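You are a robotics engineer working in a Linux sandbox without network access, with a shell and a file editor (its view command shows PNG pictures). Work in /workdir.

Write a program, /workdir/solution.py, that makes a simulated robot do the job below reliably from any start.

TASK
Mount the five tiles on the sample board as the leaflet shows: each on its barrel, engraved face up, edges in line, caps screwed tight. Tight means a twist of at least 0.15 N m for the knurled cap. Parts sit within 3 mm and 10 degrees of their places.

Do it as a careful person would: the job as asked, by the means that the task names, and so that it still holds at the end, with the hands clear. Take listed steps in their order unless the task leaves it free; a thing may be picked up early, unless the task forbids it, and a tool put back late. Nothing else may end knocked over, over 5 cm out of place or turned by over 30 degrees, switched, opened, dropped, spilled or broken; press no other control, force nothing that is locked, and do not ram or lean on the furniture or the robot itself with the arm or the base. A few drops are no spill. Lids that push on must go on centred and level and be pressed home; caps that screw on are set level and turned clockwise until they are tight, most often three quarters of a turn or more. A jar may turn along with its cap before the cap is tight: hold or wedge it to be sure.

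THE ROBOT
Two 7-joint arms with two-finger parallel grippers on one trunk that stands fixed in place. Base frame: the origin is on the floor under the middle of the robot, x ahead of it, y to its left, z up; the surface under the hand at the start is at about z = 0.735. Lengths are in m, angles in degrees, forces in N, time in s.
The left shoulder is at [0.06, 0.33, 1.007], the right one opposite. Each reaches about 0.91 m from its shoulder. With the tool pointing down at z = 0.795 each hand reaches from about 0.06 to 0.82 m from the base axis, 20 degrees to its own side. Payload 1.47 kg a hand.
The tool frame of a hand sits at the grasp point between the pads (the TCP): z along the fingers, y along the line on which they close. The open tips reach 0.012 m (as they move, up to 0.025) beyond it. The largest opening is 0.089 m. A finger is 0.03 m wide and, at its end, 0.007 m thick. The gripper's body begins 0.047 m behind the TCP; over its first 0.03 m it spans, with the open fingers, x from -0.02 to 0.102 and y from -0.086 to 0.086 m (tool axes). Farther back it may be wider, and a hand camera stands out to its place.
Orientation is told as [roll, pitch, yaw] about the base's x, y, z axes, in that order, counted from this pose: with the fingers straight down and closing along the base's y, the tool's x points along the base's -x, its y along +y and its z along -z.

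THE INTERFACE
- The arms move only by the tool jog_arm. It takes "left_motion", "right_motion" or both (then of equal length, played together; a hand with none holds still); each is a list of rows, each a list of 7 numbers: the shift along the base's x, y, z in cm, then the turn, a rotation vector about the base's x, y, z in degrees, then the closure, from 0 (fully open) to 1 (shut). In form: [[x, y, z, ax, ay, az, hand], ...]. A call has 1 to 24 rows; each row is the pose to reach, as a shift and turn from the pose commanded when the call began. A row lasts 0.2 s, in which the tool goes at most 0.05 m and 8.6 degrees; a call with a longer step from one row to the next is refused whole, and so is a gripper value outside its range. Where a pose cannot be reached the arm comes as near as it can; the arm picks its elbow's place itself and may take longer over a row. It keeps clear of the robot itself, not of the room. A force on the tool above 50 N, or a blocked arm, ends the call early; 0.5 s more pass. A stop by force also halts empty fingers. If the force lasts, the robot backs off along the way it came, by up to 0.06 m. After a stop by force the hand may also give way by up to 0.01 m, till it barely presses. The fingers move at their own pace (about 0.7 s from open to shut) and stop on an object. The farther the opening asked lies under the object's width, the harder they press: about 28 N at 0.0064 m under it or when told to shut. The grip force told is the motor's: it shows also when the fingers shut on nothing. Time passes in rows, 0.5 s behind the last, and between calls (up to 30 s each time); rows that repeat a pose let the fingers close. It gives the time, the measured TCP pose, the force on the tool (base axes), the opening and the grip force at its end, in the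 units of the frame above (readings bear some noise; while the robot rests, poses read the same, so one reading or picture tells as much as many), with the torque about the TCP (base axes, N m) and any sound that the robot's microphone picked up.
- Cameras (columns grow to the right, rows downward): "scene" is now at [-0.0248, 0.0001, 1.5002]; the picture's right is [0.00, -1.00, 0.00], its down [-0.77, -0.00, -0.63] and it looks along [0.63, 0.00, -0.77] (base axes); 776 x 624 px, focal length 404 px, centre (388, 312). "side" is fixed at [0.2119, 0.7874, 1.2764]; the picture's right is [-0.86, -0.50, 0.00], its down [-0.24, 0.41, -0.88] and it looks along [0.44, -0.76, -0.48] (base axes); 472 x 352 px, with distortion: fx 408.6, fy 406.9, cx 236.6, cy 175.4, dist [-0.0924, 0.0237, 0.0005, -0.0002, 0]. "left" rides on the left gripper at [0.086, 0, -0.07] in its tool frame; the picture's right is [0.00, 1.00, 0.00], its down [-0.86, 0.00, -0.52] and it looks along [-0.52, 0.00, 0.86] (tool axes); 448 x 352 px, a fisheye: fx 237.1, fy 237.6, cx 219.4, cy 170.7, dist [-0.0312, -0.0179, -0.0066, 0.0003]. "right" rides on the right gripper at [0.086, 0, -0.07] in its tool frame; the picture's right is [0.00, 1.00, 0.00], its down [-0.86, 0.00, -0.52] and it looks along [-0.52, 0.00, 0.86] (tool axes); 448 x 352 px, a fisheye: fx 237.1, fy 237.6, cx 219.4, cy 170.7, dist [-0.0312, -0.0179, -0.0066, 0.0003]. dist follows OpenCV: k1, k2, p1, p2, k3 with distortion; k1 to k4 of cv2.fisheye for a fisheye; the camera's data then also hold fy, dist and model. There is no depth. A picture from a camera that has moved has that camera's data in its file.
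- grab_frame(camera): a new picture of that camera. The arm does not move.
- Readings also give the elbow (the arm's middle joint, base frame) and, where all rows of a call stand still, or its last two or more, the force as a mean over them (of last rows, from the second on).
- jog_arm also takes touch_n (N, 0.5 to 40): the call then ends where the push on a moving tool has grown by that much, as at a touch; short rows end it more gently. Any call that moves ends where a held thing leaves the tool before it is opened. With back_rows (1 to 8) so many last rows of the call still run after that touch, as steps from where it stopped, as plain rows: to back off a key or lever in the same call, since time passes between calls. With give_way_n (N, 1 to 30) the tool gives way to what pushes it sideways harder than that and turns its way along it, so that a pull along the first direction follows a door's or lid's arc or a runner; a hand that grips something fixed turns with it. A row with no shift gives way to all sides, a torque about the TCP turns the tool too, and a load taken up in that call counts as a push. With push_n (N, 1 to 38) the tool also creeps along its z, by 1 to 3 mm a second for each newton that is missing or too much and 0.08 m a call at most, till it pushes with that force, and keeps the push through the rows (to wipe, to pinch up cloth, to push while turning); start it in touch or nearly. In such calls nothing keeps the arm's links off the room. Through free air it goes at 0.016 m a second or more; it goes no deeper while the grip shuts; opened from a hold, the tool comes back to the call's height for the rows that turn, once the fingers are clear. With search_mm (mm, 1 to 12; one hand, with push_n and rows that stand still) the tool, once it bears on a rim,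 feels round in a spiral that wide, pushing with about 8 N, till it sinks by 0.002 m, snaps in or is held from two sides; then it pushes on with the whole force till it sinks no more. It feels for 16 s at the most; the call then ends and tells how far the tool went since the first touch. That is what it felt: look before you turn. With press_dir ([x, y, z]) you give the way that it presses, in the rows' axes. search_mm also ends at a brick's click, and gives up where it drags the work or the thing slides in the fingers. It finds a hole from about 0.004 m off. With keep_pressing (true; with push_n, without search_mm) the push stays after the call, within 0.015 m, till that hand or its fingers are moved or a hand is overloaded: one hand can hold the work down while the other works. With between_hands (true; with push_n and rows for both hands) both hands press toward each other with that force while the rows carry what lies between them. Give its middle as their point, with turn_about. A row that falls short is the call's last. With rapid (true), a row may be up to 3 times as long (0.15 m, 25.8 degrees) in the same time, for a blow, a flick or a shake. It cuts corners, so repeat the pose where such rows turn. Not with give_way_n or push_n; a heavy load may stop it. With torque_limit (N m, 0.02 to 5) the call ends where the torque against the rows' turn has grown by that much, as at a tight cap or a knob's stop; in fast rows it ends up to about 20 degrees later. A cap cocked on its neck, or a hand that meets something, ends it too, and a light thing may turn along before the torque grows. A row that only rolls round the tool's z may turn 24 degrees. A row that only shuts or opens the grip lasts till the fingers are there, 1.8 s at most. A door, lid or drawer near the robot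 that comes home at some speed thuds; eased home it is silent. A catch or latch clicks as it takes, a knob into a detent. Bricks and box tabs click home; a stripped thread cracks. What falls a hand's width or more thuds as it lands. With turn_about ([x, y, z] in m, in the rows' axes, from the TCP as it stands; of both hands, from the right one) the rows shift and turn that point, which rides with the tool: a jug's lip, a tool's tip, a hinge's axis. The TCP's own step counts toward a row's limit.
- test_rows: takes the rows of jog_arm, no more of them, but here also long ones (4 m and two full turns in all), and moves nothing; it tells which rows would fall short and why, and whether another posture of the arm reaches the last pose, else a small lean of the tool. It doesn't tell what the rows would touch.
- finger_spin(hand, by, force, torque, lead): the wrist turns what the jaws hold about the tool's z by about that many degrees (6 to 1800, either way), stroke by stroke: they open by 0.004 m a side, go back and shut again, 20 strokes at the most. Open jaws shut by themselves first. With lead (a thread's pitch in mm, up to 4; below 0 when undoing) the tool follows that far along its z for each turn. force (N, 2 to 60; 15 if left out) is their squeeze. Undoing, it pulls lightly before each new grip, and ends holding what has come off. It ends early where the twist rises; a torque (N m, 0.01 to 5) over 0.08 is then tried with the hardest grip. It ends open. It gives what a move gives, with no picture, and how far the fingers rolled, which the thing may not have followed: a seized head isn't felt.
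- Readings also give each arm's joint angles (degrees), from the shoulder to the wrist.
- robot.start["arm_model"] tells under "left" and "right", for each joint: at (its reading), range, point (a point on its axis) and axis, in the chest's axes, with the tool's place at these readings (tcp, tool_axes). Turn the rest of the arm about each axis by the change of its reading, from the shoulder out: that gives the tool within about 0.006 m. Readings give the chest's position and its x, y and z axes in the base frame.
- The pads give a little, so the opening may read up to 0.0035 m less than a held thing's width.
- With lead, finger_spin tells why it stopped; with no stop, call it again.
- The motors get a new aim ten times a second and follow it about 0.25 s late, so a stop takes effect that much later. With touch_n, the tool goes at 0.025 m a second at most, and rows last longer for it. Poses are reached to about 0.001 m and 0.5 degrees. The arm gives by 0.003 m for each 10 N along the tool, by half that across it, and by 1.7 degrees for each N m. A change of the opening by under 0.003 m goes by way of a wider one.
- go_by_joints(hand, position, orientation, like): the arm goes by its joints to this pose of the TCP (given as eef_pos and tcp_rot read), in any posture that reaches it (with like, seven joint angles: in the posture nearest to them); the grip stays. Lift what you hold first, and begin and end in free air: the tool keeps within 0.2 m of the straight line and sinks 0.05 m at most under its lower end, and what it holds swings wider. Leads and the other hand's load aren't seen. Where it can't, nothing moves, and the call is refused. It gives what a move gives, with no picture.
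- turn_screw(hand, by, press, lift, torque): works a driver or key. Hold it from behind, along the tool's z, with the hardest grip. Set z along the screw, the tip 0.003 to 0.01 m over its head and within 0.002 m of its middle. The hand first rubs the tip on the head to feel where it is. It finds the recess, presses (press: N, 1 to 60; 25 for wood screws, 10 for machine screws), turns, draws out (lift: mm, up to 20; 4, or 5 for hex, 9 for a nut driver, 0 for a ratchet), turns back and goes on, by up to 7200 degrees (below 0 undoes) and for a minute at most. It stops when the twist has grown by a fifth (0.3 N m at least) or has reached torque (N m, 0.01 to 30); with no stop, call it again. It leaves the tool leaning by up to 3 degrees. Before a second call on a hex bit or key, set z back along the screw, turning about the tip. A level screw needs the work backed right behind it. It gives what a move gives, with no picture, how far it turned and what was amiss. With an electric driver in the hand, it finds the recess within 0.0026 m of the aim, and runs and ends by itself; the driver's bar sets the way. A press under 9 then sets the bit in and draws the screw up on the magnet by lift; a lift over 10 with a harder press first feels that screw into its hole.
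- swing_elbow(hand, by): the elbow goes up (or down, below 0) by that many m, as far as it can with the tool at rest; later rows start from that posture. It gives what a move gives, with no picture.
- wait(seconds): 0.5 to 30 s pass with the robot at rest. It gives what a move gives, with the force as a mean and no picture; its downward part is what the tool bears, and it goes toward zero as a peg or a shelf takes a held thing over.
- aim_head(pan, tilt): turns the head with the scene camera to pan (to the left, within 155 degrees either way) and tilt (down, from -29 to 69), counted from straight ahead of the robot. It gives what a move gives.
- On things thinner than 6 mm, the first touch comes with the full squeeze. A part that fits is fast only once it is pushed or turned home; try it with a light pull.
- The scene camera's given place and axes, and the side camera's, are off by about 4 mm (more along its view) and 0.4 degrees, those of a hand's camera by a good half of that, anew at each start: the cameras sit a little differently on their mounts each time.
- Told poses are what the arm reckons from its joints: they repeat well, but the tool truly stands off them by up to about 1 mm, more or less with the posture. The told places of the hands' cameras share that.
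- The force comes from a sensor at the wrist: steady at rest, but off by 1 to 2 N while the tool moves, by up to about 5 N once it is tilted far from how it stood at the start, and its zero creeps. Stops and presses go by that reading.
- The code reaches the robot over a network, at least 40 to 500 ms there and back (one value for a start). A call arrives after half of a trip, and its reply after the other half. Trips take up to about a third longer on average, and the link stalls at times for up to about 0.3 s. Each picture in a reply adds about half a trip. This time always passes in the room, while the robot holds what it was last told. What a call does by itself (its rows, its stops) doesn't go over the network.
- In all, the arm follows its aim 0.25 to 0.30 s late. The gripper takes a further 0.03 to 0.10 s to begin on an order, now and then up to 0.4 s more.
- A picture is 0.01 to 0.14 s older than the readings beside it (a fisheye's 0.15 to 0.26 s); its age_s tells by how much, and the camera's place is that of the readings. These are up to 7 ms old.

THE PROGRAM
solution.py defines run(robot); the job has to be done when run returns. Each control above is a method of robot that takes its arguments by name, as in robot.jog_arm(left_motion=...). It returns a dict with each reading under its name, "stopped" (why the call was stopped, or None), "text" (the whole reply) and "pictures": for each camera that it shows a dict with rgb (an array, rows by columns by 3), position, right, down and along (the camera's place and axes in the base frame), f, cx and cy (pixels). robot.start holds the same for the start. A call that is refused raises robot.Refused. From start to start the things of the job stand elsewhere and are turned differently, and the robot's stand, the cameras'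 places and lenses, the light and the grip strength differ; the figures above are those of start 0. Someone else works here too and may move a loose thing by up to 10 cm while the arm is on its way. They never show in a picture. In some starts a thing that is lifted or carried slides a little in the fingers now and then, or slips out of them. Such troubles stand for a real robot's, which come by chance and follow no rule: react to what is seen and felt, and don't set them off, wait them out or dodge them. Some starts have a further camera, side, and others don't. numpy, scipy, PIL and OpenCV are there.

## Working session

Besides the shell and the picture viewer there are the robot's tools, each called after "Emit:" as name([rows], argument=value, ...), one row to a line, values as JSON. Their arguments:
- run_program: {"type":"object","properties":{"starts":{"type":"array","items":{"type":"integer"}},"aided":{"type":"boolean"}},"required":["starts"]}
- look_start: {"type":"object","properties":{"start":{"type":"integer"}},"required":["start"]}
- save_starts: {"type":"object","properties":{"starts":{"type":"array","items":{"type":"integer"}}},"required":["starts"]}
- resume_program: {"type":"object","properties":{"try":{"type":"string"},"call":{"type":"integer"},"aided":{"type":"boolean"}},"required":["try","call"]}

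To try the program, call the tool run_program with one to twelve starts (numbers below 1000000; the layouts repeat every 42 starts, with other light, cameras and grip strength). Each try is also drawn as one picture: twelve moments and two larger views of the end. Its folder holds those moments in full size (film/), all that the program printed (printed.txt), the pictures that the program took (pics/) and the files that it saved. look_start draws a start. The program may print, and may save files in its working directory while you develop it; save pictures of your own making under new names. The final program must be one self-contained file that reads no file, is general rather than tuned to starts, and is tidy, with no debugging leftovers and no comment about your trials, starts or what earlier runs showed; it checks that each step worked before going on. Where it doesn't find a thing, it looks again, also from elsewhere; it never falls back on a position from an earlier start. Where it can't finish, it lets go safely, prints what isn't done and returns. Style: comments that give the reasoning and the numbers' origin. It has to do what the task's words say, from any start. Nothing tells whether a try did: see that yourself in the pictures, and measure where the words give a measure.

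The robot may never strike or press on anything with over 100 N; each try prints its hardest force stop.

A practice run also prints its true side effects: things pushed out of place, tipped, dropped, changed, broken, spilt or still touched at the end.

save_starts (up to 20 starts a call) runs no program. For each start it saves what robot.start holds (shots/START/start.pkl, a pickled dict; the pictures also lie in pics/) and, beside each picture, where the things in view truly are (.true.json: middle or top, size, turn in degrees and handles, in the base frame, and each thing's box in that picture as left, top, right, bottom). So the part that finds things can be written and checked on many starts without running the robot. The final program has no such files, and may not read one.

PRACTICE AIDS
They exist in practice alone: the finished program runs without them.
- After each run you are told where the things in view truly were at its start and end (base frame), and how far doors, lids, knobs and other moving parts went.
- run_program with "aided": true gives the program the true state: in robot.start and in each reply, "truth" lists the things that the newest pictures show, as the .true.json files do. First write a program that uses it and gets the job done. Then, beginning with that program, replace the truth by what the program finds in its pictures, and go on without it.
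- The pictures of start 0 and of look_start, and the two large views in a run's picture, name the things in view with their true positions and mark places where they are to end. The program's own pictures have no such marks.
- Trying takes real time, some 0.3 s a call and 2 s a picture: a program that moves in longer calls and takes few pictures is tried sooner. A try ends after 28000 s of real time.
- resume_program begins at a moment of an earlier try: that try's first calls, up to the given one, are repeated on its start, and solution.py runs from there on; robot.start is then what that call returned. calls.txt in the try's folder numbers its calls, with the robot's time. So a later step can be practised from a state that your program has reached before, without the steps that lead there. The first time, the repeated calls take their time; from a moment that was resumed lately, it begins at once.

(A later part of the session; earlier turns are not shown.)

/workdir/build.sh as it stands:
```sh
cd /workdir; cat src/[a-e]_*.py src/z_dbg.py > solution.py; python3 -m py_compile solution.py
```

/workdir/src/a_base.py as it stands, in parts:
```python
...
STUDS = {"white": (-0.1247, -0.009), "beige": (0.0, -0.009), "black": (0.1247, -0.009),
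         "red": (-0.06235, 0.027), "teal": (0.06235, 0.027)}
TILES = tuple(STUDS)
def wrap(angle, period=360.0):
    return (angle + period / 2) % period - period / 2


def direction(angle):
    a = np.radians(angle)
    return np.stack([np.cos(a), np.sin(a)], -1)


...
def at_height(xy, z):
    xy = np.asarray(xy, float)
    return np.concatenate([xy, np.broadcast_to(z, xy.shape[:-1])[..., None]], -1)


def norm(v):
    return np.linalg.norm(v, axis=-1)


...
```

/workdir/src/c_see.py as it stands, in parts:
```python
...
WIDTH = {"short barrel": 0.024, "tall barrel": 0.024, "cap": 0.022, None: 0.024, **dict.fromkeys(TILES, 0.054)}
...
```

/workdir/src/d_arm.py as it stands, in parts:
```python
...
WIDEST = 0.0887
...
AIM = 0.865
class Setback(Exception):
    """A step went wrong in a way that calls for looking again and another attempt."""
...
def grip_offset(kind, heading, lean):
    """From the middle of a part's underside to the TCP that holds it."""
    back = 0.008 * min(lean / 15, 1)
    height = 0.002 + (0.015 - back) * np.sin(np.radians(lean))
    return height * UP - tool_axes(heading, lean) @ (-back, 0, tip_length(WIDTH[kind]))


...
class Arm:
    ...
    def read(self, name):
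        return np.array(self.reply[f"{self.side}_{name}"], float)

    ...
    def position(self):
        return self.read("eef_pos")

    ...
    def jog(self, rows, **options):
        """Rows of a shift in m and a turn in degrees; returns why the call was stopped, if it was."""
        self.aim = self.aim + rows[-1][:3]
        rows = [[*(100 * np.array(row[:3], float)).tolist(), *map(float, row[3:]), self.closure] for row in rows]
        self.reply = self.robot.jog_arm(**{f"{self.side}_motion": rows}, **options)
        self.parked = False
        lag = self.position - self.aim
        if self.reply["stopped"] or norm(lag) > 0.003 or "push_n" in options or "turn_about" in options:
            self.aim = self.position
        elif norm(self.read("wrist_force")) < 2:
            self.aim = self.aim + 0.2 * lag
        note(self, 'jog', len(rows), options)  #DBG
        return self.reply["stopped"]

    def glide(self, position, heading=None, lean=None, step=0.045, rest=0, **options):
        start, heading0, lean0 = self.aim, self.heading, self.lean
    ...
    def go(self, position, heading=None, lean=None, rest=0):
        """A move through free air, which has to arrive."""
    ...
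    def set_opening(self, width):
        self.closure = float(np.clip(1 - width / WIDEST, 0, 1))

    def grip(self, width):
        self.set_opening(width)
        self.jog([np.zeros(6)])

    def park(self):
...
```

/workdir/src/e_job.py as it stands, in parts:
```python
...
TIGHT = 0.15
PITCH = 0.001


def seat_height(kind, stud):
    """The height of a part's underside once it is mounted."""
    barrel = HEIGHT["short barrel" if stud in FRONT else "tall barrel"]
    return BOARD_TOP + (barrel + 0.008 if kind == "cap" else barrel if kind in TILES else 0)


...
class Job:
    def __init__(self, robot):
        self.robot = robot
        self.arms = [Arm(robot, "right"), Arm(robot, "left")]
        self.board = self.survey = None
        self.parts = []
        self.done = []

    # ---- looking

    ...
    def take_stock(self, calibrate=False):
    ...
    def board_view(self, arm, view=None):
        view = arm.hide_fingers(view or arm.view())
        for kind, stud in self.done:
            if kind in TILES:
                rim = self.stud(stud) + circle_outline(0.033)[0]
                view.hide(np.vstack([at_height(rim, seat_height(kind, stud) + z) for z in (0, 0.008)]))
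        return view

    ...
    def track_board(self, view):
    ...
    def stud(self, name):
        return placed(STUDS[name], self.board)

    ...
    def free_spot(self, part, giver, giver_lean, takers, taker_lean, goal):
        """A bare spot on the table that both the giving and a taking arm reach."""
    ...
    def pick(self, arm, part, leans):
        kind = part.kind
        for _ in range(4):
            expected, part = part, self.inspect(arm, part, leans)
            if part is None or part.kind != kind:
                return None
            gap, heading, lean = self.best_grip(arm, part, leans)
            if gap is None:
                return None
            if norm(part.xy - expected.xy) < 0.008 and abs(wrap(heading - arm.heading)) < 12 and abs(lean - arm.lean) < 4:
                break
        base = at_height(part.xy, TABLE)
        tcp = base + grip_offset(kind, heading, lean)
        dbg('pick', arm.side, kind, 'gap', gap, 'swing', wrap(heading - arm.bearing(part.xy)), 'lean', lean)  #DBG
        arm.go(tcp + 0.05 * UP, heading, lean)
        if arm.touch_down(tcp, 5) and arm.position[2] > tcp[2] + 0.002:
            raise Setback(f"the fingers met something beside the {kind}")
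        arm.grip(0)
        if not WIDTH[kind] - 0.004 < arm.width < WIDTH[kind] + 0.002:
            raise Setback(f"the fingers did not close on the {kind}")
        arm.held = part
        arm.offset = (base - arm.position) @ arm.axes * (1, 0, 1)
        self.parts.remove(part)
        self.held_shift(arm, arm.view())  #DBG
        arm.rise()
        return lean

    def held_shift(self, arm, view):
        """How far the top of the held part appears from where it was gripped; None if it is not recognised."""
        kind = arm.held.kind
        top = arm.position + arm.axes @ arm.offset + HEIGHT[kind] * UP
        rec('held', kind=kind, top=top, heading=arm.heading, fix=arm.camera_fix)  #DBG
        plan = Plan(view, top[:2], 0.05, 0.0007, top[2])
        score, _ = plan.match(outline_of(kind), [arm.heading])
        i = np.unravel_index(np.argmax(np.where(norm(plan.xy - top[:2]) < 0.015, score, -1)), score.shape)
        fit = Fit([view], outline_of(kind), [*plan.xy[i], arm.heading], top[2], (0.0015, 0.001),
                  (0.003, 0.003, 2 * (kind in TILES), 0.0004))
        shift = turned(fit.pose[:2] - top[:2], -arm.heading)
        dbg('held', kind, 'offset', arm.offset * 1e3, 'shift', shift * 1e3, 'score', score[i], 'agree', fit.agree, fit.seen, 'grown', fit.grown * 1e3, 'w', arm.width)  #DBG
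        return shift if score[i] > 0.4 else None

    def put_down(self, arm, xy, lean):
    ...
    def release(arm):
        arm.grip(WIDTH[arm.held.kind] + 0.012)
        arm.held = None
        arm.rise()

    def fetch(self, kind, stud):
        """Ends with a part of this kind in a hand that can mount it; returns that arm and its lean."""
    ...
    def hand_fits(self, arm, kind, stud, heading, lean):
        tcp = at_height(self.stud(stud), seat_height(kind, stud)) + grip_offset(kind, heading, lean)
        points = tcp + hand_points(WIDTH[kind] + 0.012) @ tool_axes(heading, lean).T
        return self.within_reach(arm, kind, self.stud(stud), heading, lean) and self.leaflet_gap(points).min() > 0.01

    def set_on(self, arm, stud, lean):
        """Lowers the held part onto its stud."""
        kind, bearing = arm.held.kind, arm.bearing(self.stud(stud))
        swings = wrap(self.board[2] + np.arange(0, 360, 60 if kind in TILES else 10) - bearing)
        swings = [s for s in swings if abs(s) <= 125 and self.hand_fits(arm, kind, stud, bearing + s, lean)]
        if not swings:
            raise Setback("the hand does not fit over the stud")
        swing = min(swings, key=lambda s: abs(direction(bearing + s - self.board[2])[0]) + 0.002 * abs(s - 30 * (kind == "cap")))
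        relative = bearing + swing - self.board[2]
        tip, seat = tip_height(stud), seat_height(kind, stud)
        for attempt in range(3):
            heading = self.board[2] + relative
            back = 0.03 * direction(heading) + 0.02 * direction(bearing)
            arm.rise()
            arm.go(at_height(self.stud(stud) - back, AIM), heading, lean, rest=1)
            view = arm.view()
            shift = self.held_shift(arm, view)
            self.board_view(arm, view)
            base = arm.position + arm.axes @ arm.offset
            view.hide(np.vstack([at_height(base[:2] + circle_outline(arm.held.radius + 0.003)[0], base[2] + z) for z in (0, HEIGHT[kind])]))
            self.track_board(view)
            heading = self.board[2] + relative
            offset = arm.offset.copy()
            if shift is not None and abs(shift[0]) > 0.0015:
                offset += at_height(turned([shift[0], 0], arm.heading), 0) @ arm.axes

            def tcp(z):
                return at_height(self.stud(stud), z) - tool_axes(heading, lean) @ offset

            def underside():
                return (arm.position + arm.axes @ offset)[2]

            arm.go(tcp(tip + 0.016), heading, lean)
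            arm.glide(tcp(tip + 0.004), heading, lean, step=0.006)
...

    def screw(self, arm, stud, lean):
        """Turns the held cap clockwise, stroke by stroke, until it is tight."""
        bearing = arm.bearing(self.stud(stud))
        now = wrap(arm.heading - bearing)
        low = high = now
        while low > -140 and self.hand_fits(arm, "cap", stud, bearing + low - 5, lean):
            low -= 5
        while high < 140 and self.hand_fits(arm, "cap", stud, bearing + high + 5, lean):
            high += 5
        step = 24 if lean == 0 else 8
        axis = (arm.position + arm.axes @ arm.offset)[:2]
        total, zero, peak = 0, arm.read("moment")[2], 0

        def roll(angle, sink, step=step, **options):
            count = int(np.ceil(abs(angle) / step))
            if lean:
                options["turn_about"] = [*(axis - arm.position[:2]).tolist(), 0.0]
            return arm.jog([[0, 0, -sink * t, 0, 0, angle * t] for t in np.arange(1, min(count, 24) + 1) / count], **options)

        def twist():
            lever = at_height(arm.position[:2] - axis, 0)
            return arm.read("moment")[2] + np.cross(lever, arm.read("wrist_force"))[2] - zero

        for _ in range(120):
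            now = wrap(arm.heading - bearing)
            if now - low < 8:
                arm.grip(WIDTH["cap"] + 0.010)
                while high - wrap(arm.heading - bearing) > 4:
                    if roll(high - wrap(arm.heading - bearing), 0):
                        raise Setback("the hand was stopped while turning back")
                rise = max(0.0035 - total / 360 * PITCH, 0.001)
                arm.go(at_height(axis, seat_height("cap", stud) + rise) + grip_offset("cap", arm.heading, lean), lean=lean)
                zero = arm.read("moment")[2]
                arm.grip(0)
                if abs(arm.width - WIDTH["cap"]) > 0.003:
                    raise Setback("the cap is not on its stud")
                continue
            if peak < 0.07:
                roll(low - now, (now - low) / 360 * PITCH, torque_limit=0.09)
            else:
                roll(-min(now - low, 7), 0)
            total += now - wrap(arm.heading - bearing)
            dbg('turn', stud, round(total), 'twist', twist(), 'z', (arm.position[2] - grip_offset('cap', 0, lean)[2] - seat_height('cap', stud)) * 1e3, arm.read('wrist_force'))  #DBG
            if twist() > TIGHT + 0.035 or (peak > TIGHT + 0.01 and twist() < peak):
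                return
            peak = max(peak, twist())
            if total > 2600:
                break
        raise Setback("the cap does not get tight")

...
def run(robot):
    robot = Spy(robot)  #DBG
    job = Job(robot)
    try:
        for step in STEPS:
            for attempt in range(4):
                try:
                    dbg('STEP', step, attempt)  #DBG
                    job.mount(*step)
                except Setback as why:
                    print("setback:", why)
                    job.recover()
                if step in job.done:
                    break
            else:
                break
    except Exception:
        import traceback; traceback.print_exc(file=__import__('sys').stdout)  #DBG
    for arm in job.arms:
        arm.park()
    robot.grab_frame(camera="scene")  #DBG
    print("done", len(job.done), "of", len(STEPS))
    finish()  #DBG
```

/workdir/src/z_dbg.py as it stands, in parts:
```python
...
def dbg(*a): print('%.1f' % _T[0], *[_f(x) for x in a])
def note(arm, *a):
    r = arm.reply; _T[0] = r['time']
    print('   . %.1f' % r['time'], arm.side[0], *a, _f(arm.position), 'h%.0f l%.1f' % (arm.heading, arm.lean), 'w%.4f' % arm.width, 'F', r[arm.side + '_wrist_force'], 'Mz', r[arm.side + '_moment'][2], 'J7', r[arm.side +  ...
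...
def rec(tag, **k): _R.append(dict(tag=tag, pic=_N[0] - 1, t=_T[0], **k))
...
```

```bash
cd /workdir; sed -n 396,412p runs/013_start0/printed.txt | cut -c1-250; ls runs/014_start0; grep 'turn white' runs/014_start0/printed.txt | head -30; cat dev/data.py dev/crop.py dev/pic.py
```

```text
   . 462.0 l jog 1 {} [0.6503 0.2045 0.7993] h-155 l-0.2 w0.0325 F [-0.3, -0.2, 0.3] Mz 0.0 J7 -117.9 
   . 465.0 l jog 12 {} [0.6507 0.2040 0.7988] h130 l0.0 w0.0325 F [-0.3, -0.4, 0.2] Mz 0.0 J7 141.9 
   . 465.8 l jog 1 {} [0.6497 0.2047 0.7986] h129 l0.0 w0.0325 F [-0.1, -0.3, 0.3] Mz -0.01 J7 141.6 
   . 466.8 l jog 1 {} [0.6495 0.2046 0.7987] h129 l0.0 w0.0220 F [-0.9, -0.6, 0.6] Mz 0.0 J7 141.6 
   . 469.1 l jog 12 {'torque_limit': 0.09} [0.6497 0.2042 0.7984] h-33 l0.2 w0.0213 F [-0.3, 0.1, 0.1] Mz -0.09 J7 -5.9 stopped in row 9 (left hand): the torque grew by the amount asked; the commanded pose is now the measured one
469.1 turn white 1458 twist -0.080 z 0.440 [-0.3000 0.1000 0.1000]
   . 469.9 l jog 6 {'torque_limit': 0.09} [0.6497 0.2042 0.7984] h-35 l0.1 w0.0213 F [-0.3, 0.0, 0.5] Mz -0.06 J7 -8.0 stopped in row 2 (left hand): the torque grew by the amount asked; the commanded pose is now the measured one
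469.9 turn white 1460 twist -0.050 z 0.440 [-0.3000 0.0000 0.5000]
   . 470.8 l jog 6 {'torque_limit': 0.09} [0.6496 0.2043 0.7982] h-38 l0.1 w0.0213 F [0.0, -0.3, 0.4] Mz -0.09 J7 -11.2 stopped in row 2 (left hand): the torque grew by the amount asked; the commanded pose is now the measured one
470.8 turn white 1463 twist -0.080 z 0.240 [0.0000 -0.3000 0.4000]
   . 471.7 l jog 5 {'torque_limit': 0.09} [0.6497 0.2042 0.7981] h-42 l0.1 w0.0215 F [0.2, -0.8, 0.4] Mz -0.18 J7 -14.8 stopped in row 2 (left hand): the torque grew by the amount asked; the commanded pose is now the measured one
471.7 turn white 1466 twist -0.169 z 0.140 [0.2000 -0.8000 0.4000]
   . 472.6 l jog 5 {'torque_limit': 0.09} [0.6499 0.2036 0.7979] h-46 l0.2 w0.0215 F [0.9, -1.2, 0.4] Mz -0.16 J7 -18.8 stopped in row 2 (left hand): the torque grew by the amount asked; the commanded pose is now the measured one
472.6 turn white 1470 twist -0.149 z -0.060 [0.90 -1.20 0.40]
   . 473.5 l jog 5 {'torque_limit': 0.09} [0.6501 0.2034 0.7977] h-50 l0.2 w0.0213 F [1.6, -1.4, 0.2] Mz -0.09 J7 -23.0 stopped in row 2 (left hand): the torque grew by the amount asked; the commanded pose is now the measured one
473.5 turn white 1475 twist -0.078 z -0.260 [1.60 -1.40 0.20]
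   . 474.4 l jog 5 {'torque_limit': 0.09} [0.6502 0.2031 0.7976] h-53 l0.2 w0.0213 F [1.7, -1.6, 0.6] Mz -0.01 J7 -26.1 stopped in row 2 (left hand): the torque grew by the amount asked; the commanded pose is now the measured one
calls.txt
film
film.png
pics
printed.txt
solution.py
import pickle,glob,numpy as np
def runs():
    for f in sorted(glob.glob('/workdir/runs/01[12]_start*/log.pkl'),key=lambda f:int(f.split('start')[1].split('/')[0])):
        T,log=pickle.load(open(f,'rb')); yield int(f.split('start')[1].split('/')[0]),T,log
def sheet(ims,cols,path='/workdir/v/m.png',rgb=True):
    import cv2
    h=max(i.shape[0] for i in ims); w=max(i.shape[1] for i in ims)
    ims=[np.pad(np.clip(i if i.ndim==3 else np.dstack([i]*3),0,255).astype(np.uint8),((0,h-i.shape[0]+2),(0,w-i.shape[1]+2),(0,0))) for i in ims]
    while len(ims)%cols: ims.append(np.zeros_like(ims[0]))
    m=np.vstack([np.hstack(ims[i:i+cols]) for i in range(0,len(ims),cols)])
    cv2.imwrite(path,m[...,::-1] if rgb else m)
import sys,cv2,numpy as np
sys.path.insert(0,'/workdir/dev'); from data import sheet
cols=int(sys.argv[1]); ims=[]
for f in sys.argv[2:]:
    im=cv2.resize(cv2.imread(f)[140:290,140:300],None,fx=2.8,fy=2.8,interpolation=cv2.INTER_CUBIC); im=(255*(im/255.)**0.75).astype(np.uint8)
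    cv2.putText(im,f.split('/')[-1][:-4],(5,18),0,0.55,(0,255,255),2); ims.append(im)
sheet(ims,cols,rgb=False)
import glob,sys
def pics(run): return sorted([f for f in glob.glob(f'/workdir/runs/{run}/pics/*.png') if not f.split('/')[-1].startswith('000_')],key=lambda f:int(f.split('/')[-1].split('_')[0]))
def at(run,t):
    ts=[float(l.split()[1]) for l in open(f'/workdir/runs/{run}/calls.txt') if 'grab_frame' in l]
    i=min(range(len(ts)),key=lambda i:abs(ts[i]-t-0.1)); return pics(run)[i]
if __name__=='__main__': print(*[at(sys.argv[1],float(t)) for t in sys.argv[2:]])
```

```bash
cd /workdir; diff runs/015_start3/solution.py solution.py && echo same; grep -n 'def twist' -A3 runs/013_start0/solution.py; tail -120 runs/015_start3/calls.txt | head -40 | cut -c1-260; cat runs/014_start0/printed.txt | cut -c1-400 | head -40; tail -32 runs/014_start0/solution.py
```

```text
same
887:        def twist():
888-            lever = at_height(arm.position[:2] - axis, 0)
889-            return arm.read("moment")[2] + np.cross(lever, arm.read("wrist_force"))[2] - zero
890-
66 110.2 s jog_arm
67 111.7 s jog_arm
68 112.0 s grab_frame
69 113.5 s jog_arm
70 114.8 s jog_arm
71 117.0 s jog_arm
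72 119.1 s jog_arm
73 120.5 s jog_arm
74 121.5 s jog_arm
75 122.6 s jog_arm
76 125.8 s jog_arm
77 126.7 s jog_arm
78 127.9 s jog_arm
79 131.1 s jog_arm
80 132.2 s jog_arm
81 135.4 s jog_arm
82 136.3 s jog_arm
83 137.5 s jog_arm
84 140.7 s jog_arm
85 141.8 s jog_arm
86 145.0 s jog_arm
87 146.0 s jog_arm
88 147.1 s jog_arm
89 150.3 s jog_arm
90 151.4 s jog_arm
91 154.6 s jog_arm
92 155.6 s jog_arm
93 156.7 s jog_arm
94 160.7 s jog_arm
95 161.9 s jog_arm
96 165.0 s jog_arm
97 166.0 s jog_arm
98 167.2 s jog_arm
99 169.6 s jog_arm
100 169.8 s grab_frame
101 171.1 s jog_arm
102 173.5 s jog_arm
103 174.4 s jog_arm
104 175.8 s jog_arm
105 176.8 s jog_arm
far [ 0.4 -0.3  0.6] [0.  0.1 0. ] | hold [ 0.  -0.1  0.2] [0. 0. 0.] | 
d20 [ 0.2 -0.4  0.4] [0. 0. 0.] | d3 [ 0.2 -0.1  0.1] [0. 0. 0.] | d3 [ 0.4 -0.3  0.2] [0. 0. 0.] | d3 [0.8 0.  0.1] [0. 0. 0.] | d3 [0.7 0.  0. ] [0. 0. 0.] | d3 [-0.3 -0.1  0. ] [0. 0. 0.] | 
t3 [-0.1 -0.3  0. ] [0. 0. 0.] | t3 [ 0.1 -0.2 -0.5] [0. 0. 0.] | t3 [ 0.1 -0.4 -0.1] [0. 0. 0.] | t3 [ 0.2 -0.3 -0.2] [0. 0. 0.] | 
x.5 [-0.2 -0.3 -0.1] [0. 0. 0.] | x.5 [ 0.4 -0.2 -0.3] [0. 0. 0.] | x.5 [-0.2 -0.3 -0.3] [0. 0. 0.] | x.5 [ 0.4 -0.3 -0.2] [0. 0. 0.] | y.5 [ 0.3 -0.8 -0.2] [0. 0. 0.] | y.5 [ 0.2 -0.1 -0.2] [0. 0. 0.] | y.5 [ 0.2 -0.7 -0.1] [0. 0. 0.] | y.5 [ 0.1 -0.3 -0.3] [0. 0. 0.] | 
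u20 [ 0.  -0.2 -0.4] [0. 0. 0.] | d20 [ 0.  -0.1  0.1] [0. 0. 0.] | u20 [-0.1  0.2 -0.3] [0. 0. 0.] | d20 [0.4 0.1 0.3] [0. 0. 0.] | u20 [ 0.1  0.3 -0.6] [0. 0. 0.] | d20 [ 0.4 -0.4  0.5] [0. 0. 0.] | 
u20 [-0.5  0.  -0.1] [ 0.  -0.1  0. ] | slow [ 0.  -0.2 -0.2] [0. 0. 0.] | u20 [ 0.  -0.6 -0.4] [ 0.  -0.1  0. ] | slow [ 0.1 -0.4 -0.2] [0. 0. 0.] | u20 [-0.2 -0.1 -0.3] [ 0.  -0.1  0.1] | slow [0.3 0.2 0.5] [ 0.  -0.1  0. ] | 
far [-0.2 -0.1 -0.1] [ 0.  -0.1  0. ] | hold [ 0.1 -0.3  0. ] [0. 0. 0.] | 
d20 [-0.2  0.   0.4] [0.  0.1 0. ] | d3 [-0.2  0.   0.1] [0. 0. 0.] | d3 [-0.2  0.  -0.2] [0. 0. 0.] | d3 [0.1 0.  0.6] [0. 0. 0.] | d3 [0.2 0.  0.3] [0. 0. 0.] | d3 [ 0.3 -0.2  0.3] [0. 0. 0.] | 
t3 [ 0.3 -0.2  0.2] [0. 0. 0.] | t3 [ 0.1 -0.3  0.2] [0. 0. 0.] | t3 [ 0.2 -0.1 -0.2] [0. 0. 0.] | t3 [ 0.3 -0.2  0.6] [0. 0. 0.] | 
x.5 [-0.2  0.   0. ] [0. 0. 0.] | x.5 [ 0.1  0.2 -0.3] [0. 0. 0.] | x.5 [-0.5  0.1 -0.3] [0. 0. 0.] | x.5 [ 0.2  0.1 -0.2] [0. 0. 0.] | y.5 [ 0.1 -0.5 -0.2] [0. 0. 0.] | y.5 [ 0.1  0.1 -0.3] [0. 0. 0.] | y.5 [ 0.2 -0.7 -0.2] [0. 0. 0.] | y.5 [ 0.2  0.  -0.3] [0. 0. 0.] | 
u20 [ 0.  -0.3  1. ] [ 0.  -0.2  0. ] | d20 [ 0.2 -0.3  0.2] [0. 0. 0.] | u20 [-0.3 -0.3  0.1] [ 0.  -0.1  0. ] | d20 [ 0.5 -0.1  0.4] [0. 0. 0.] | u20 [ 0.2 -0.1  0.2] [ 0.  -0.1  0. ] | d20 [-0.3 -0.4 -0.5] [0.  0.1 0. ] | 
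u20 [-0.1  0.  -0.3] [ 0.  -0.1  0. ] | slow [ 0.5 -0.2  0.1] [0. 0. 0.] | u20 [-0.1  0.   0.5] [ 0.  -0.2  0. ] | slow [-0.4  0.1  0. ] [0. 0. 0.] | u20 [-0.1 -0.4  0. ] [ 0.  -0.1  0. ] | slow [ 0.2 -0.2  0.4] [0. 0. 0.] | 
_T = [0.0]
def _f(x):
    if isinstance(x, (float, np.floating)): return '%.3f' % x
    if isinstance(x, np.ndarray): return '[' + ' '.join(('%.4f' if abs(x).max() < 1.2 else '%.2f') % v for v in x.ravel()) + ']'
    if isinstance(x, (list, tuple)): return '(' + ', '.join(_f(v) for v in x) + ')'
    return str(x)
def dbg(*a): print('%.1f' % _T[0], *[_f(x) for x in a])
def note(arm, *a):
    r = arm.reply; _T[0] = r['time']
    print('   . %.1f' % r['time'], arm.side[0], *a, _f(arm.position), 'h%.0f l%.1f' % (arm.heading, arm.lean), 'w%.4f' % arm.width, 'F', r[arm.side + '_wrist_force'], 'Mz', r[arm.side + '_moment'][2], 'J7', r[arm.side + '_joint angles'][6], r['stopped'] or '')
def note(*a): pass
def run(robot):
    a=Arm(robot,'left'); cmd=a.position.copy()
    np.set_printoptions(precision=1,suppress=True)
    def mv(d,n=1,hold=0,tag='',**k):
        d=np.array(d,float); rows=[[*(d*(i+1)/n),0,0,0] for i in range(n)]+[[*d,0,0,0]]*hold
        a.jog(rows,**k); cmd[:]+=d; print(tag,(a.position-cmd)*1e3,a.read('tcp_rot'),end=' | ')
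    for P in ([0.6,0.2,0.92],[0.45,0.35,0.92]):
        mv(P-cmd,8,0,'far')
        mv([0,0,0],1,3,'hold'); print()
        mv([0,0,-0.02],1,0,'d20')
        for i in range(5): mv([0,0,-0.003],2,0,'d3')
        print()
        for i in range(4): mv([0,0,-0.003],2,0,'t3',touch_n=5)
        print()
        for i in range(4): mv([0.0005,0,0],1,0,'x.5')
        for i in range(4): mv([0,0.0005,0],1,0,'y.5')
        print()
        for i in range(3): mv([0,0,0.02],1,0,'u20'); mv([0,0,-0.02],1,0,'d20')
        print()
        for i in range(3): mv([0,0,0.02],1,0,'u20'); mv([0,0,-0.02],8,2,'slow')
        print()
```

```bash
cd /workdir; cat > dev/held.py <<'E'
import pickle,glob,sys,numpy as np
sys.path.insert(0,'/workdir'); 
def turned(p,a):
    c,s=np.cos(np.radians(a)),np.sin(np.radians(a)); return np.array(p)@np.array([[c,s],[-s,c]])
for f in sorted(glob.glob(f'/workdir/runs/{sys.argv[1]}_start*/rec.pkl')):
    R=pickle.load(open(f,'rb')); P={r['pic']:r for r in R if r['tag']=='pic'}
    for r in R:
        if r['tag']=='held':
            T=P[r['pic']]['truth']
            t=min(T,key=lambda t:np.linalg.norm(np.array(t['centre'])-r['top']))
            d=np.array(t['centre'])-r['top']
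            print(f.split('/')[-2],'%.0f'%r['t'],r['kind'],t['name'],np.round(turned(d[:2],-r['heading'])*1e3,1),round(d[2]*1e3,1),{k:v for k,v in t.items() if k not in('name','centre','box')})
E
python3 dev/held.py 015
```

```text
015_start3 56 short barrel short barrel [-0.2  0. ] -7.0 {'size': [0.024, 0.024, 0.014], 'yaw': -69.0, 'tilt': 0, 'foot_top_z': [0.735, 0.749]}
015_start3 60 short barrel short barrel [0.1 0.2] -7.4 {'size': [0.024, 0.024, 0.014], 'yaw': -20.0, 'tilt': 1, 'foot_top_z': [0.838, 0.853]}
015_start3 83 white white tile [-0.1  0.3] -4.0 {'size': [0.062, 0.054, 0.008], 'yaw': 5.0, 'tilt': 0, 'foot_top_z': [0.735, 0.743]}
015_start3 86 white white tile [0.5 0.9] -4.3 {'size': [0.062, 0.054, 0.008], 'yaw': -26.0, 'tilt': 0, 'foot_top_z': [0.841, 0.85]}
015_start3 109 cap knurled cap [0.3 0.1] -7.0 {'size': [0.022, 0.022, 0.014], 'yaw': 163.0, 'tilt': 2, 'foot_top_z': [0.735, 0.75]}
015_start3 112 cap knurled cap [-0.3 -0.8] -7.3 {'size': [0.022, 0.022, 0.014], 'yaw': 169.0, 'tilt': 2, 'foot_top_z': [0.838, 0.853]}
015_start47 62 short barrel short barrel [0.4 0.8] -7.0 {'size': [0.024, 0.024, 0.014], 'yaw': 18.0, 'tilt': 0, 'foot_top_z': [0.735, 0.749]}
015_start47 66 short barrel short barrel [0.8 0.4] -7.9 {'size': [0.024, 0.024, 0.014], 'yaw': 18.0, 'tilt': 0, 'foot_top_z': [0.838, 0.853]}
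015_start47 96 white white tile [0.5 0.2] -4.0 {'size': [0.062, 0.054, 0.008], 'yaw': 95.0, 'tilt': 0, 'foot_top_z': [0.735, 0.743]}
015_start47 101 white white tile [0.8 0.4] -4.7 {'size': [0.062, 0.054, 0.008], 'yaw': 95.0, 'tilt': 2, 'foot_top_z': [0.839, 0.85]}
015_start47 125 cap knurled cap [-0.1  0. ] -7.0 {'size': [0.022, 0.022, 0.014], 'yaw': 12.0, 'tilt': 0, 'foot_top_z': [0.735, 0.749]}
015_start47 130 cap knurled cap [-0.8 -0.2] -7.4 {'size': [0.022, 0.022, 0.014], 'yaw': 24.0, 'tilt': 0, 'foot_top_z': [0.838, 0.852]}
015_start48 52 short barrel short barrel [0.  0.1] -7.0 {'size': [0.024, 0.024, 0.014], 'yaw': -86.0, 'tilt': 0, 'foot_top_z': [0.735, 0.749]}
015_start48 65 short barrel short barrel [0.3 0.1] -7.0 {'size': [0.024, 0.024, 0.014], 'yaw': -64.0, 'tilt': 0, 'foot_top_z': [0.735, 0.749]}
015_start48 68 short barrel short barrel [ 0.6 -0.3] -7.2 {'size': [0.024, 0.024, 0.014], 'yaw': -57.0, 'tilt': 0, 'foot_top_z': [0.838, 0.852]}
015_start48 87 white white tile [ 1.7 -0.6] -4.0 {'size': [0.062, 0.054, 0.008], 'yaw': -177.0, 'tilt': 0, 'foot_top_z': [0.735, 0.743]}
015_start48 104 white white tile [1.5 0. ] -4.0 {'size': [0.062, 0.054, 0.008], 'yaw': -160.0, 'tilt': 0, 'foot_top_z': [0.735, 0.743]}
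015_start48 109 white white tile [1.3 0.2] -4.0 {'size': [0.062, 0.054, 0.008], 'yaw': 146.0, 'tilt': 0, 'foot_top_z': [0.841, 0.849]}
015_start48 128 cap knurled cap [-0.2  0.1] -7.0 {'size': [0.022, 0.022, 0.014], 'yaw': -14.0, 'tilt': 0, 'foot_top_z': [0.735, 0.749]}
015_start48 131 cap knurled cap [-0.2 -0.4] -6.9 {'size': [0.022, 0.022, 0.014], 'yaw': -15.0, 'tilt': 0, 'foot_top_z': [0.838, 0.852]}
015_start54 60 short barrel short barrel [0.3 0.1] -7.0 {'size': [0.024, 0.024, 0.014], 'yaw': -159.0, 'tilt': 0, 'foot_top_z': [0.735, 0.749]}
015_start54 64 short barrel short barrel [0.4 0.5] -7.6 {'size': [0.024, 0.024, 0.014], 'yaw': -67.0, 'tilt': 0, 'foot_top_z': [0.837, 0.852]}
015_start54 88 white white tile [ 1.5 -0. ] -4.0 {'size': [0.062, 0.054, 0.008], 'yaw': -150.0, 'tilt': 0, 'foot_top_z': [0.735, 0.743]}
015_start54 92 white white tile [0.8 0.2] -3.5 {'size': [0.062, 0.054, 0.008], 'yaw': 136.0, 'tilt': 0, 'foot_top_z': [0.841, 0.849]}
015_start54 112 cap knurled cap [-0.1  0.3] -7.0 {'size': [0.022, 0.022, 0.014], 'yaw': 104.0, 'tilt': 1, 'foot_top_z': [0.735, 0.749]}
015_start54 117 cap knurled cap [0.7 0.3] -6.7 {'size': [0.022, 0.022, 0.014], 'yaw': -1.0, 'tilt': 1, 'foot_top_z': [0.838, 0.852]}
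015_start61 55 short barrel short barrel [ 0.2 -1.2] -7.0 {'size': [0.024, 0.024, 0.014], 'yaw': 144.0, 'tilt': 0, 'foot_top_z': [0.735, 0.749]}
015_start61 59 short barrel short barrel [-0.2 -0.9] -7.1 {'size': [0.024, 0.024, 0.014], 'yaw': -170.0, 'tilt': 1, 'foot_top_z': [0.838, 0.852]}
015_start61 84 white white tile [ 1.2 -0.7] -4.0 {'size': [0.062, 0.054, 0.008], 'yaw': 31.0, 'tilt': 0, 'foot_top_z': [0.735, 0.743]}
015_start61 89 white white tile [ 1.5 -0.6] -3.1 {'size': [0.062, 0.054, 0.008], 'yaw': 32.0, 'tilt': 0, 'foot_top_z': [0.841, 0.85]}
015_start61 112 cap knurled cap [-0.9 -0.6] -7.0 {'size': [0.022, 0.022, 0.014], 'yaw': 124.0, 'tilt': 0, 'foot_top_z': [0.735, 0.749]}
015_start61 115 cap knurled cap [-1.8 -1.3] -6.8 {'size': [0.022, 0.022, 0.014], 'yaw': 145.0, 'tilt': 0, 'foot_top_z': [0.838, 0.852]}
015_start63 51 short barrel short barrel [-0.4  0.2] -7.0 {'size': [0.024, 0.024, 0.014], 'yaw': 35.0, 'tilt': 0, 'foot_top_z': [0.735, 0.749]}
015_start63 54 short barrel short barrel [-1.2 -0.1] -7.3 {'size': [0.024, 0.024, 0.014], 'yaw': 42.0, 'tilt': 0, 'foot_top_z': [0.838, 0.852]}
015_start63 77 white white tile [0.  0.7] -4.0 {'size': [0.062, 0.054, 0.008], 'yaw': -143.0, 'tilt': 0, 'foot_top_z': [0.735, 0.743]}
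015_start63 99 white white tile [-0.6  0.4] -4.0 {'size': [0.062, 0.054, 0.008], 'yaw': 161.0, 'tilt': 0, 'foot_top_z': [0.735, 0.743]}
015_start63 103 white white tile [-0.   0.3] -4.0 {'size': [0.062, 0.054, 0.008], 'yaw': 151.0, 'tilt': 0, 'foot_top_z': [0.84, 0.848]}
015_start63 131 cap knurled cap [-1.9  0.5] -7.0 {'size': [0.022, 0.022, 0.014], 'yaw': 57.0, 'tilt': 0, 'foot_top_z': [0.735, 0.749]}
015_start63 133 cap knurled cap [-1.7  0.2] -6.8 {'size': [0.022, 0.022, 0.014], 'yaw': 50.0, 'tilt': 1, 'foot_top_z': [0.838, 0.852]}
```

```bash
cd /workdir; python3 - <<'E'
import re
s=open('src/e_job.py').read()
a=s.index('    def screw(self'); b=s.index('def run(robot)')
new='''    def screw(self, arm, stud, lean):
        """Turns the cap clockwise, stroke by stroke, until it is tight."""
        axis = (arm.position + arm.axes @ arm.offset)[:2]
        bearing = arm.bearing(axis)

        def swing():
            return wrap(arm.heading - bearing)

        low = high = swing()
        while low > -136 and self.hand_fits(arm, "cap", stud, bearing + low - 5, lean):
            low -= 5
        while high < 136 and self.hand_fits(arm, "cap", stud, bearing + high + 5, lean):
            high += 5
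        step = 8 if lean else 23

        def roll(angle, sink=0.0, **options):
            angle = np.clip(angle, -24 * step, 24 * step)
            count = int(np.ceil(abs(angle) / step))
            if lean:
                options["turn_about"] = [*(axis - arm.position[:2]).tolist(), 0.0]
            return arm.jog([[0, 0, -sink * t, 0, 0, angle * t] for t in np.arange(1, count + 1) / count], **options)

        def regrip():
            arm.held = None
            arm.grip(WIDTH["cap"] + 0.010)
            while high - swing() > 4:
                if roll(high - swing()):
                    raise Setback("the hand was stopped while turning back")
            rise = max((RUN_DOWN - self.turns[stud]) / 360 * PITCH, 0.0005)
            arm.go(at_height(axis, seat_height("cap", stud) + rise) + grip_offset("cap", arm.heading, lean), lean=lean)
            zero = arm.read("moment")[2]
            arm.grip(0)
            if abs(arm.width - WIDTH["cap"]) > 0.003:
                raise Setback("the cap is not on its stud")
            return zero

        while self.turns[stud] < RUN_DOWN + 720:
            before = swing()
            stopped = roll(low - before, (before - low) / 360 * PITCH, torque_limit=0.1)
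            self.turns[stud] += before - swing()
            dbg('turn', stud, round(self.turns[stud]), 'z', (arm.position[2] - grip_offset('cap', 0, lean)[2] - seat_height('cap', stud)) * 1e3, arm.read('wrist_force'), low, high, bool(stopped))  #DBG
            if stopped:
                regrip()
                roll(max(low - high, -90))
                zero = regrip()
                twists = []
                for _ in range(14):
                    roll(-3)
                    twists.append(arm.read("moment")[2] - zero + np.cross(arm.position[:2] - axis, arm.read("wrist_force")[:2]))
                    if np.sum(np.array(twists) > TIGHT + 0.015) >= 2:
                        dbg('TIGHT', stud, round(self.turns[stud]), np.array(twists))  #DBG
                        return
                dbg('NOT TIGHT', stud, round(self.turns[stud]), np.array(twists))  #DBG
                self.turns[stud] += 130
            if swing() - low < 30:
                regrip()
        raise Setback("the cap does not get tight")

    def mount(self, kind, stud):
        if self.survey is None:
            self.take_stock(calibrate=not self.arms[1].camera_fix.any())
        arm, lean = self.fetch(kind, stud)
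        self.set_on(arm, stud, lean)
        if kind == "cap":
            self.done.append((kind, stud))
            self.screw(arm, stud, lean)
        else:
            self.done.append((kind, stud))
        arm.grip(WIDTH[kind] + 0.012)
        arm.held = None
        arm.rise()
        heading = arm.bearing(self.stud(stud)) + self.mounting_swing(arm, kind, stud, lean)
        arm.go(at_height(self.stud(stud) - 0.03 * direction(heading) - 0.02 * direction(arm.bearing(self.stud(stud))), AIM), heading, rest=1)
        view = arm.view()
        rec('after', kind=kind, stud=stud, board=self.board, fix=arm.camera_fix)  #DBG
        self.track_board(self.board_view(arm, view))

    def recover(self):
        for arm in self.arms:
            if arm.parked:
                continue
            if arm.held and arm.width < WIDTH[arm.held.kind] - 0.005:
                kind = arm.held.kind
                arm.held, self.survey = None, None
                arm.set_opening(WIDEST)
                spot = arm.position[:2]
                arm.rise(0.88)
                arm.view(); rec('drop', kind=kind, fix=arm.camera_fix, board=self.board)  #DBG
                dbg('DROP', kind, spot, [(t['name'], t['centre'], t['tilt']) for t in _TR[0] or [] if norm(np.array(t['centre'][:2]) - spot) < 0.15 and 'board' not in t['name']])  #DBG
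            elif not arm.held:
                arm.grip(min(arm.width + 0.012, WIDEST))
            arm.rise()
            if arm.held:
                lean = max(round(arm.lean), 0)
                self.put_down(arm, self.free_spot(arm.held, arm, lean, [arm], lean, arm.position[:2]), lean)


'''
s=s[:a]+new+s[b:]
s=s.replace('PITCH = 0.001\n','PITCH = 0.001\nRUN_DOWN = 1450\n')
s=s.replace('        self.done = []\n','        self.done = []\n        self.turns = dict.fromkeys(STUDS, 0.0)\n')
old=s[s.index('    def set_on('):s.index('        relative = bearing + swing - self.board[2]')]
s=s.replace(old,'''    def mounting_swing(self, arm, kind, stud, lean):
        bearing = arm.bearing(self.stud(stud))
        swings = wrap(self.board[2] + np.arange(0, 360, 60 if kind in TILES else 10) - bearing)
        swings = [s for s in swings if abs(s) <= 125 and self.hand_fits(arm, kind, stud, bearing + s, lean)]
        if not swings:
            raise Setback("the hand does not fit over the stud")
        return min(swings, key=lambda s: abs(direction(bearing + s - self.board[2])[0]) + 0.002 * abs(s - 30 * (kind == "cap")))

    def set_on(self, arm, stud, lean):
        """Lowers the held part onto its stud."""
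        kind, bearing = arm.held.kind, arm.bearing(self.stud(stud))
        swing = self.mounting_swing(arm, kind, stud, lean)
''')
s=s.replace('''            if shift is not None and abs(shift[0]) > 0.0015:
                offset += at_height(turned([shift[0], 0], arm.heading), 0) @ arm.axes
''','')
s=s.replace('''        self.held_shift(arm, arm.view())  #DBG
        arm.rise()
''','''        self.held_shift(arm, arm.view())  #DBG
        arm.rise()
        self.held_shift(arm, arm.view())  #DBG
''')
s=s.replace('''        rec('held', kind=kind, top=top, heading=arm.heading, fix=arm.camera_fix)  #DBG''','''        rec('held', kind=kind, top=top, heading=arm.heading, fix=arm.camera_fix, tcp=arm.position, axes=arm.axes, width=arm.width, offset=arm.offset, side=arm.side)  #DBG''')
s=s.replace('''        arm.grip(WIDTH[arm.held.kind] + 0.012)
        arm.held = None
        arm.rise()

    def fetch''','''        width, arm.held = WIDTH[arm.held.kind], None
        arm.grip(width + 0.012)
        arm.rise()

    def fetch''')
s=s.replace('''        arm.grip(WIDTH[kind] + 0.012)
        arm.held = None
        arm.rise()
        heading''','''        arm.held = None
        arm.grip(WIDTH[kind] + 0.012)
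        arm.rise()
        heading''')
s=s.replace('''    for arm in job.arms:
        arm.park()
    robot.grab''','''    for arm in job.arms:
        try:
            arm.park()
        except Exception as e:
            print('park failed', e)
    robot.grab''')
s=s.replace('''                    print("setback:", why)
                    job.recover()
''','''                    print("setback:", why)
                    for _ in range(3):
                        try:
                            job.recover()
                            break
                        except Setback as why:
                            print("setback in recovery:", why)
''')
open('src/e_job.py','w').write(s)
s=open('src/d_arm.py').read()
s=s.replace('''        note(self, 'jog', len(rows), options)  #DBG
''','''        note(self, 'jog', len(rows), options)  #DBG
        if self.held and self.width < WIDTH[self.held.kind] - 0.005:
            raise Setback(f"the {self.held.kind} has slipped out of the fingers")
''')
open('src/d_arm.py','w').write(s)
E
grep -n "left the tool" -B2 -A6 runs/013_start1/printed.txt | cut -c1-260; sh build.sh
```

```text
355-553.9 held red offset [0.10 0.00 24.10] shift [-0.2801 -0.2343] score 0.538 agree 0.981 54 grown -0.118 w 0.054
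356-   . 556.1 l jog 2 {} [0.5441 0.5849 0.8349] h34 l-0.4 w0.0541 F [-0.2, 0.4, -0.3] Mz 0.03 J7 13.3 
357:   . 559.1 l jog 9 {} [0.6511 0.2517 0.8673] h-20 l0.2 w0.0000 F [0.5, 0.8, 0.8] Mz 0.01 J7 -0.3 stopped in row 9 (left hand): the held thing left the tool; the commanded pose is now the measured one
358:setback: the left arm was stopped: stopped in row 9 (left hand): the held thing left the tool; the commanded pose is now the measured one
359-559.1 STEP (red, red) 1
360-   . 560.9 l jog 3 {} [0.5710 0.2629 0.9299] h-20 l0.3 w0.0000 F [-0.6, 0.3, 0.6] Mz 0.01 J7 -6.4 
361-   . 563.4 l park [0.2496 0.5198 1.0003] h90 l0.1 w0.0000 F [0.0, 0.4, 0.3] Mz 0.0 J7 44.1 
362-   . 568.6 l jog 14 {} [0.6651 0.1385 0.8796] h66 l-0.1 w0.0888 F [-0.3, 0.3, 0.6] Mz 0.0 J7 96.2 
363-   . 572.6 l jog 12 {} [0.6418 0.1846 0.8807] h-14 l0.1 w0.0888 F [-0.1, 0.5, 0.4] Mz 0.03 J7 19.4 
364-   . 576.8 l jog 12 {} [0.6836 0.2144 0.8798] h-94 l-0.1 w0.0888 F [-0.1, 0.5, 0.4] Mz 0.02 J7 -60.1 
```

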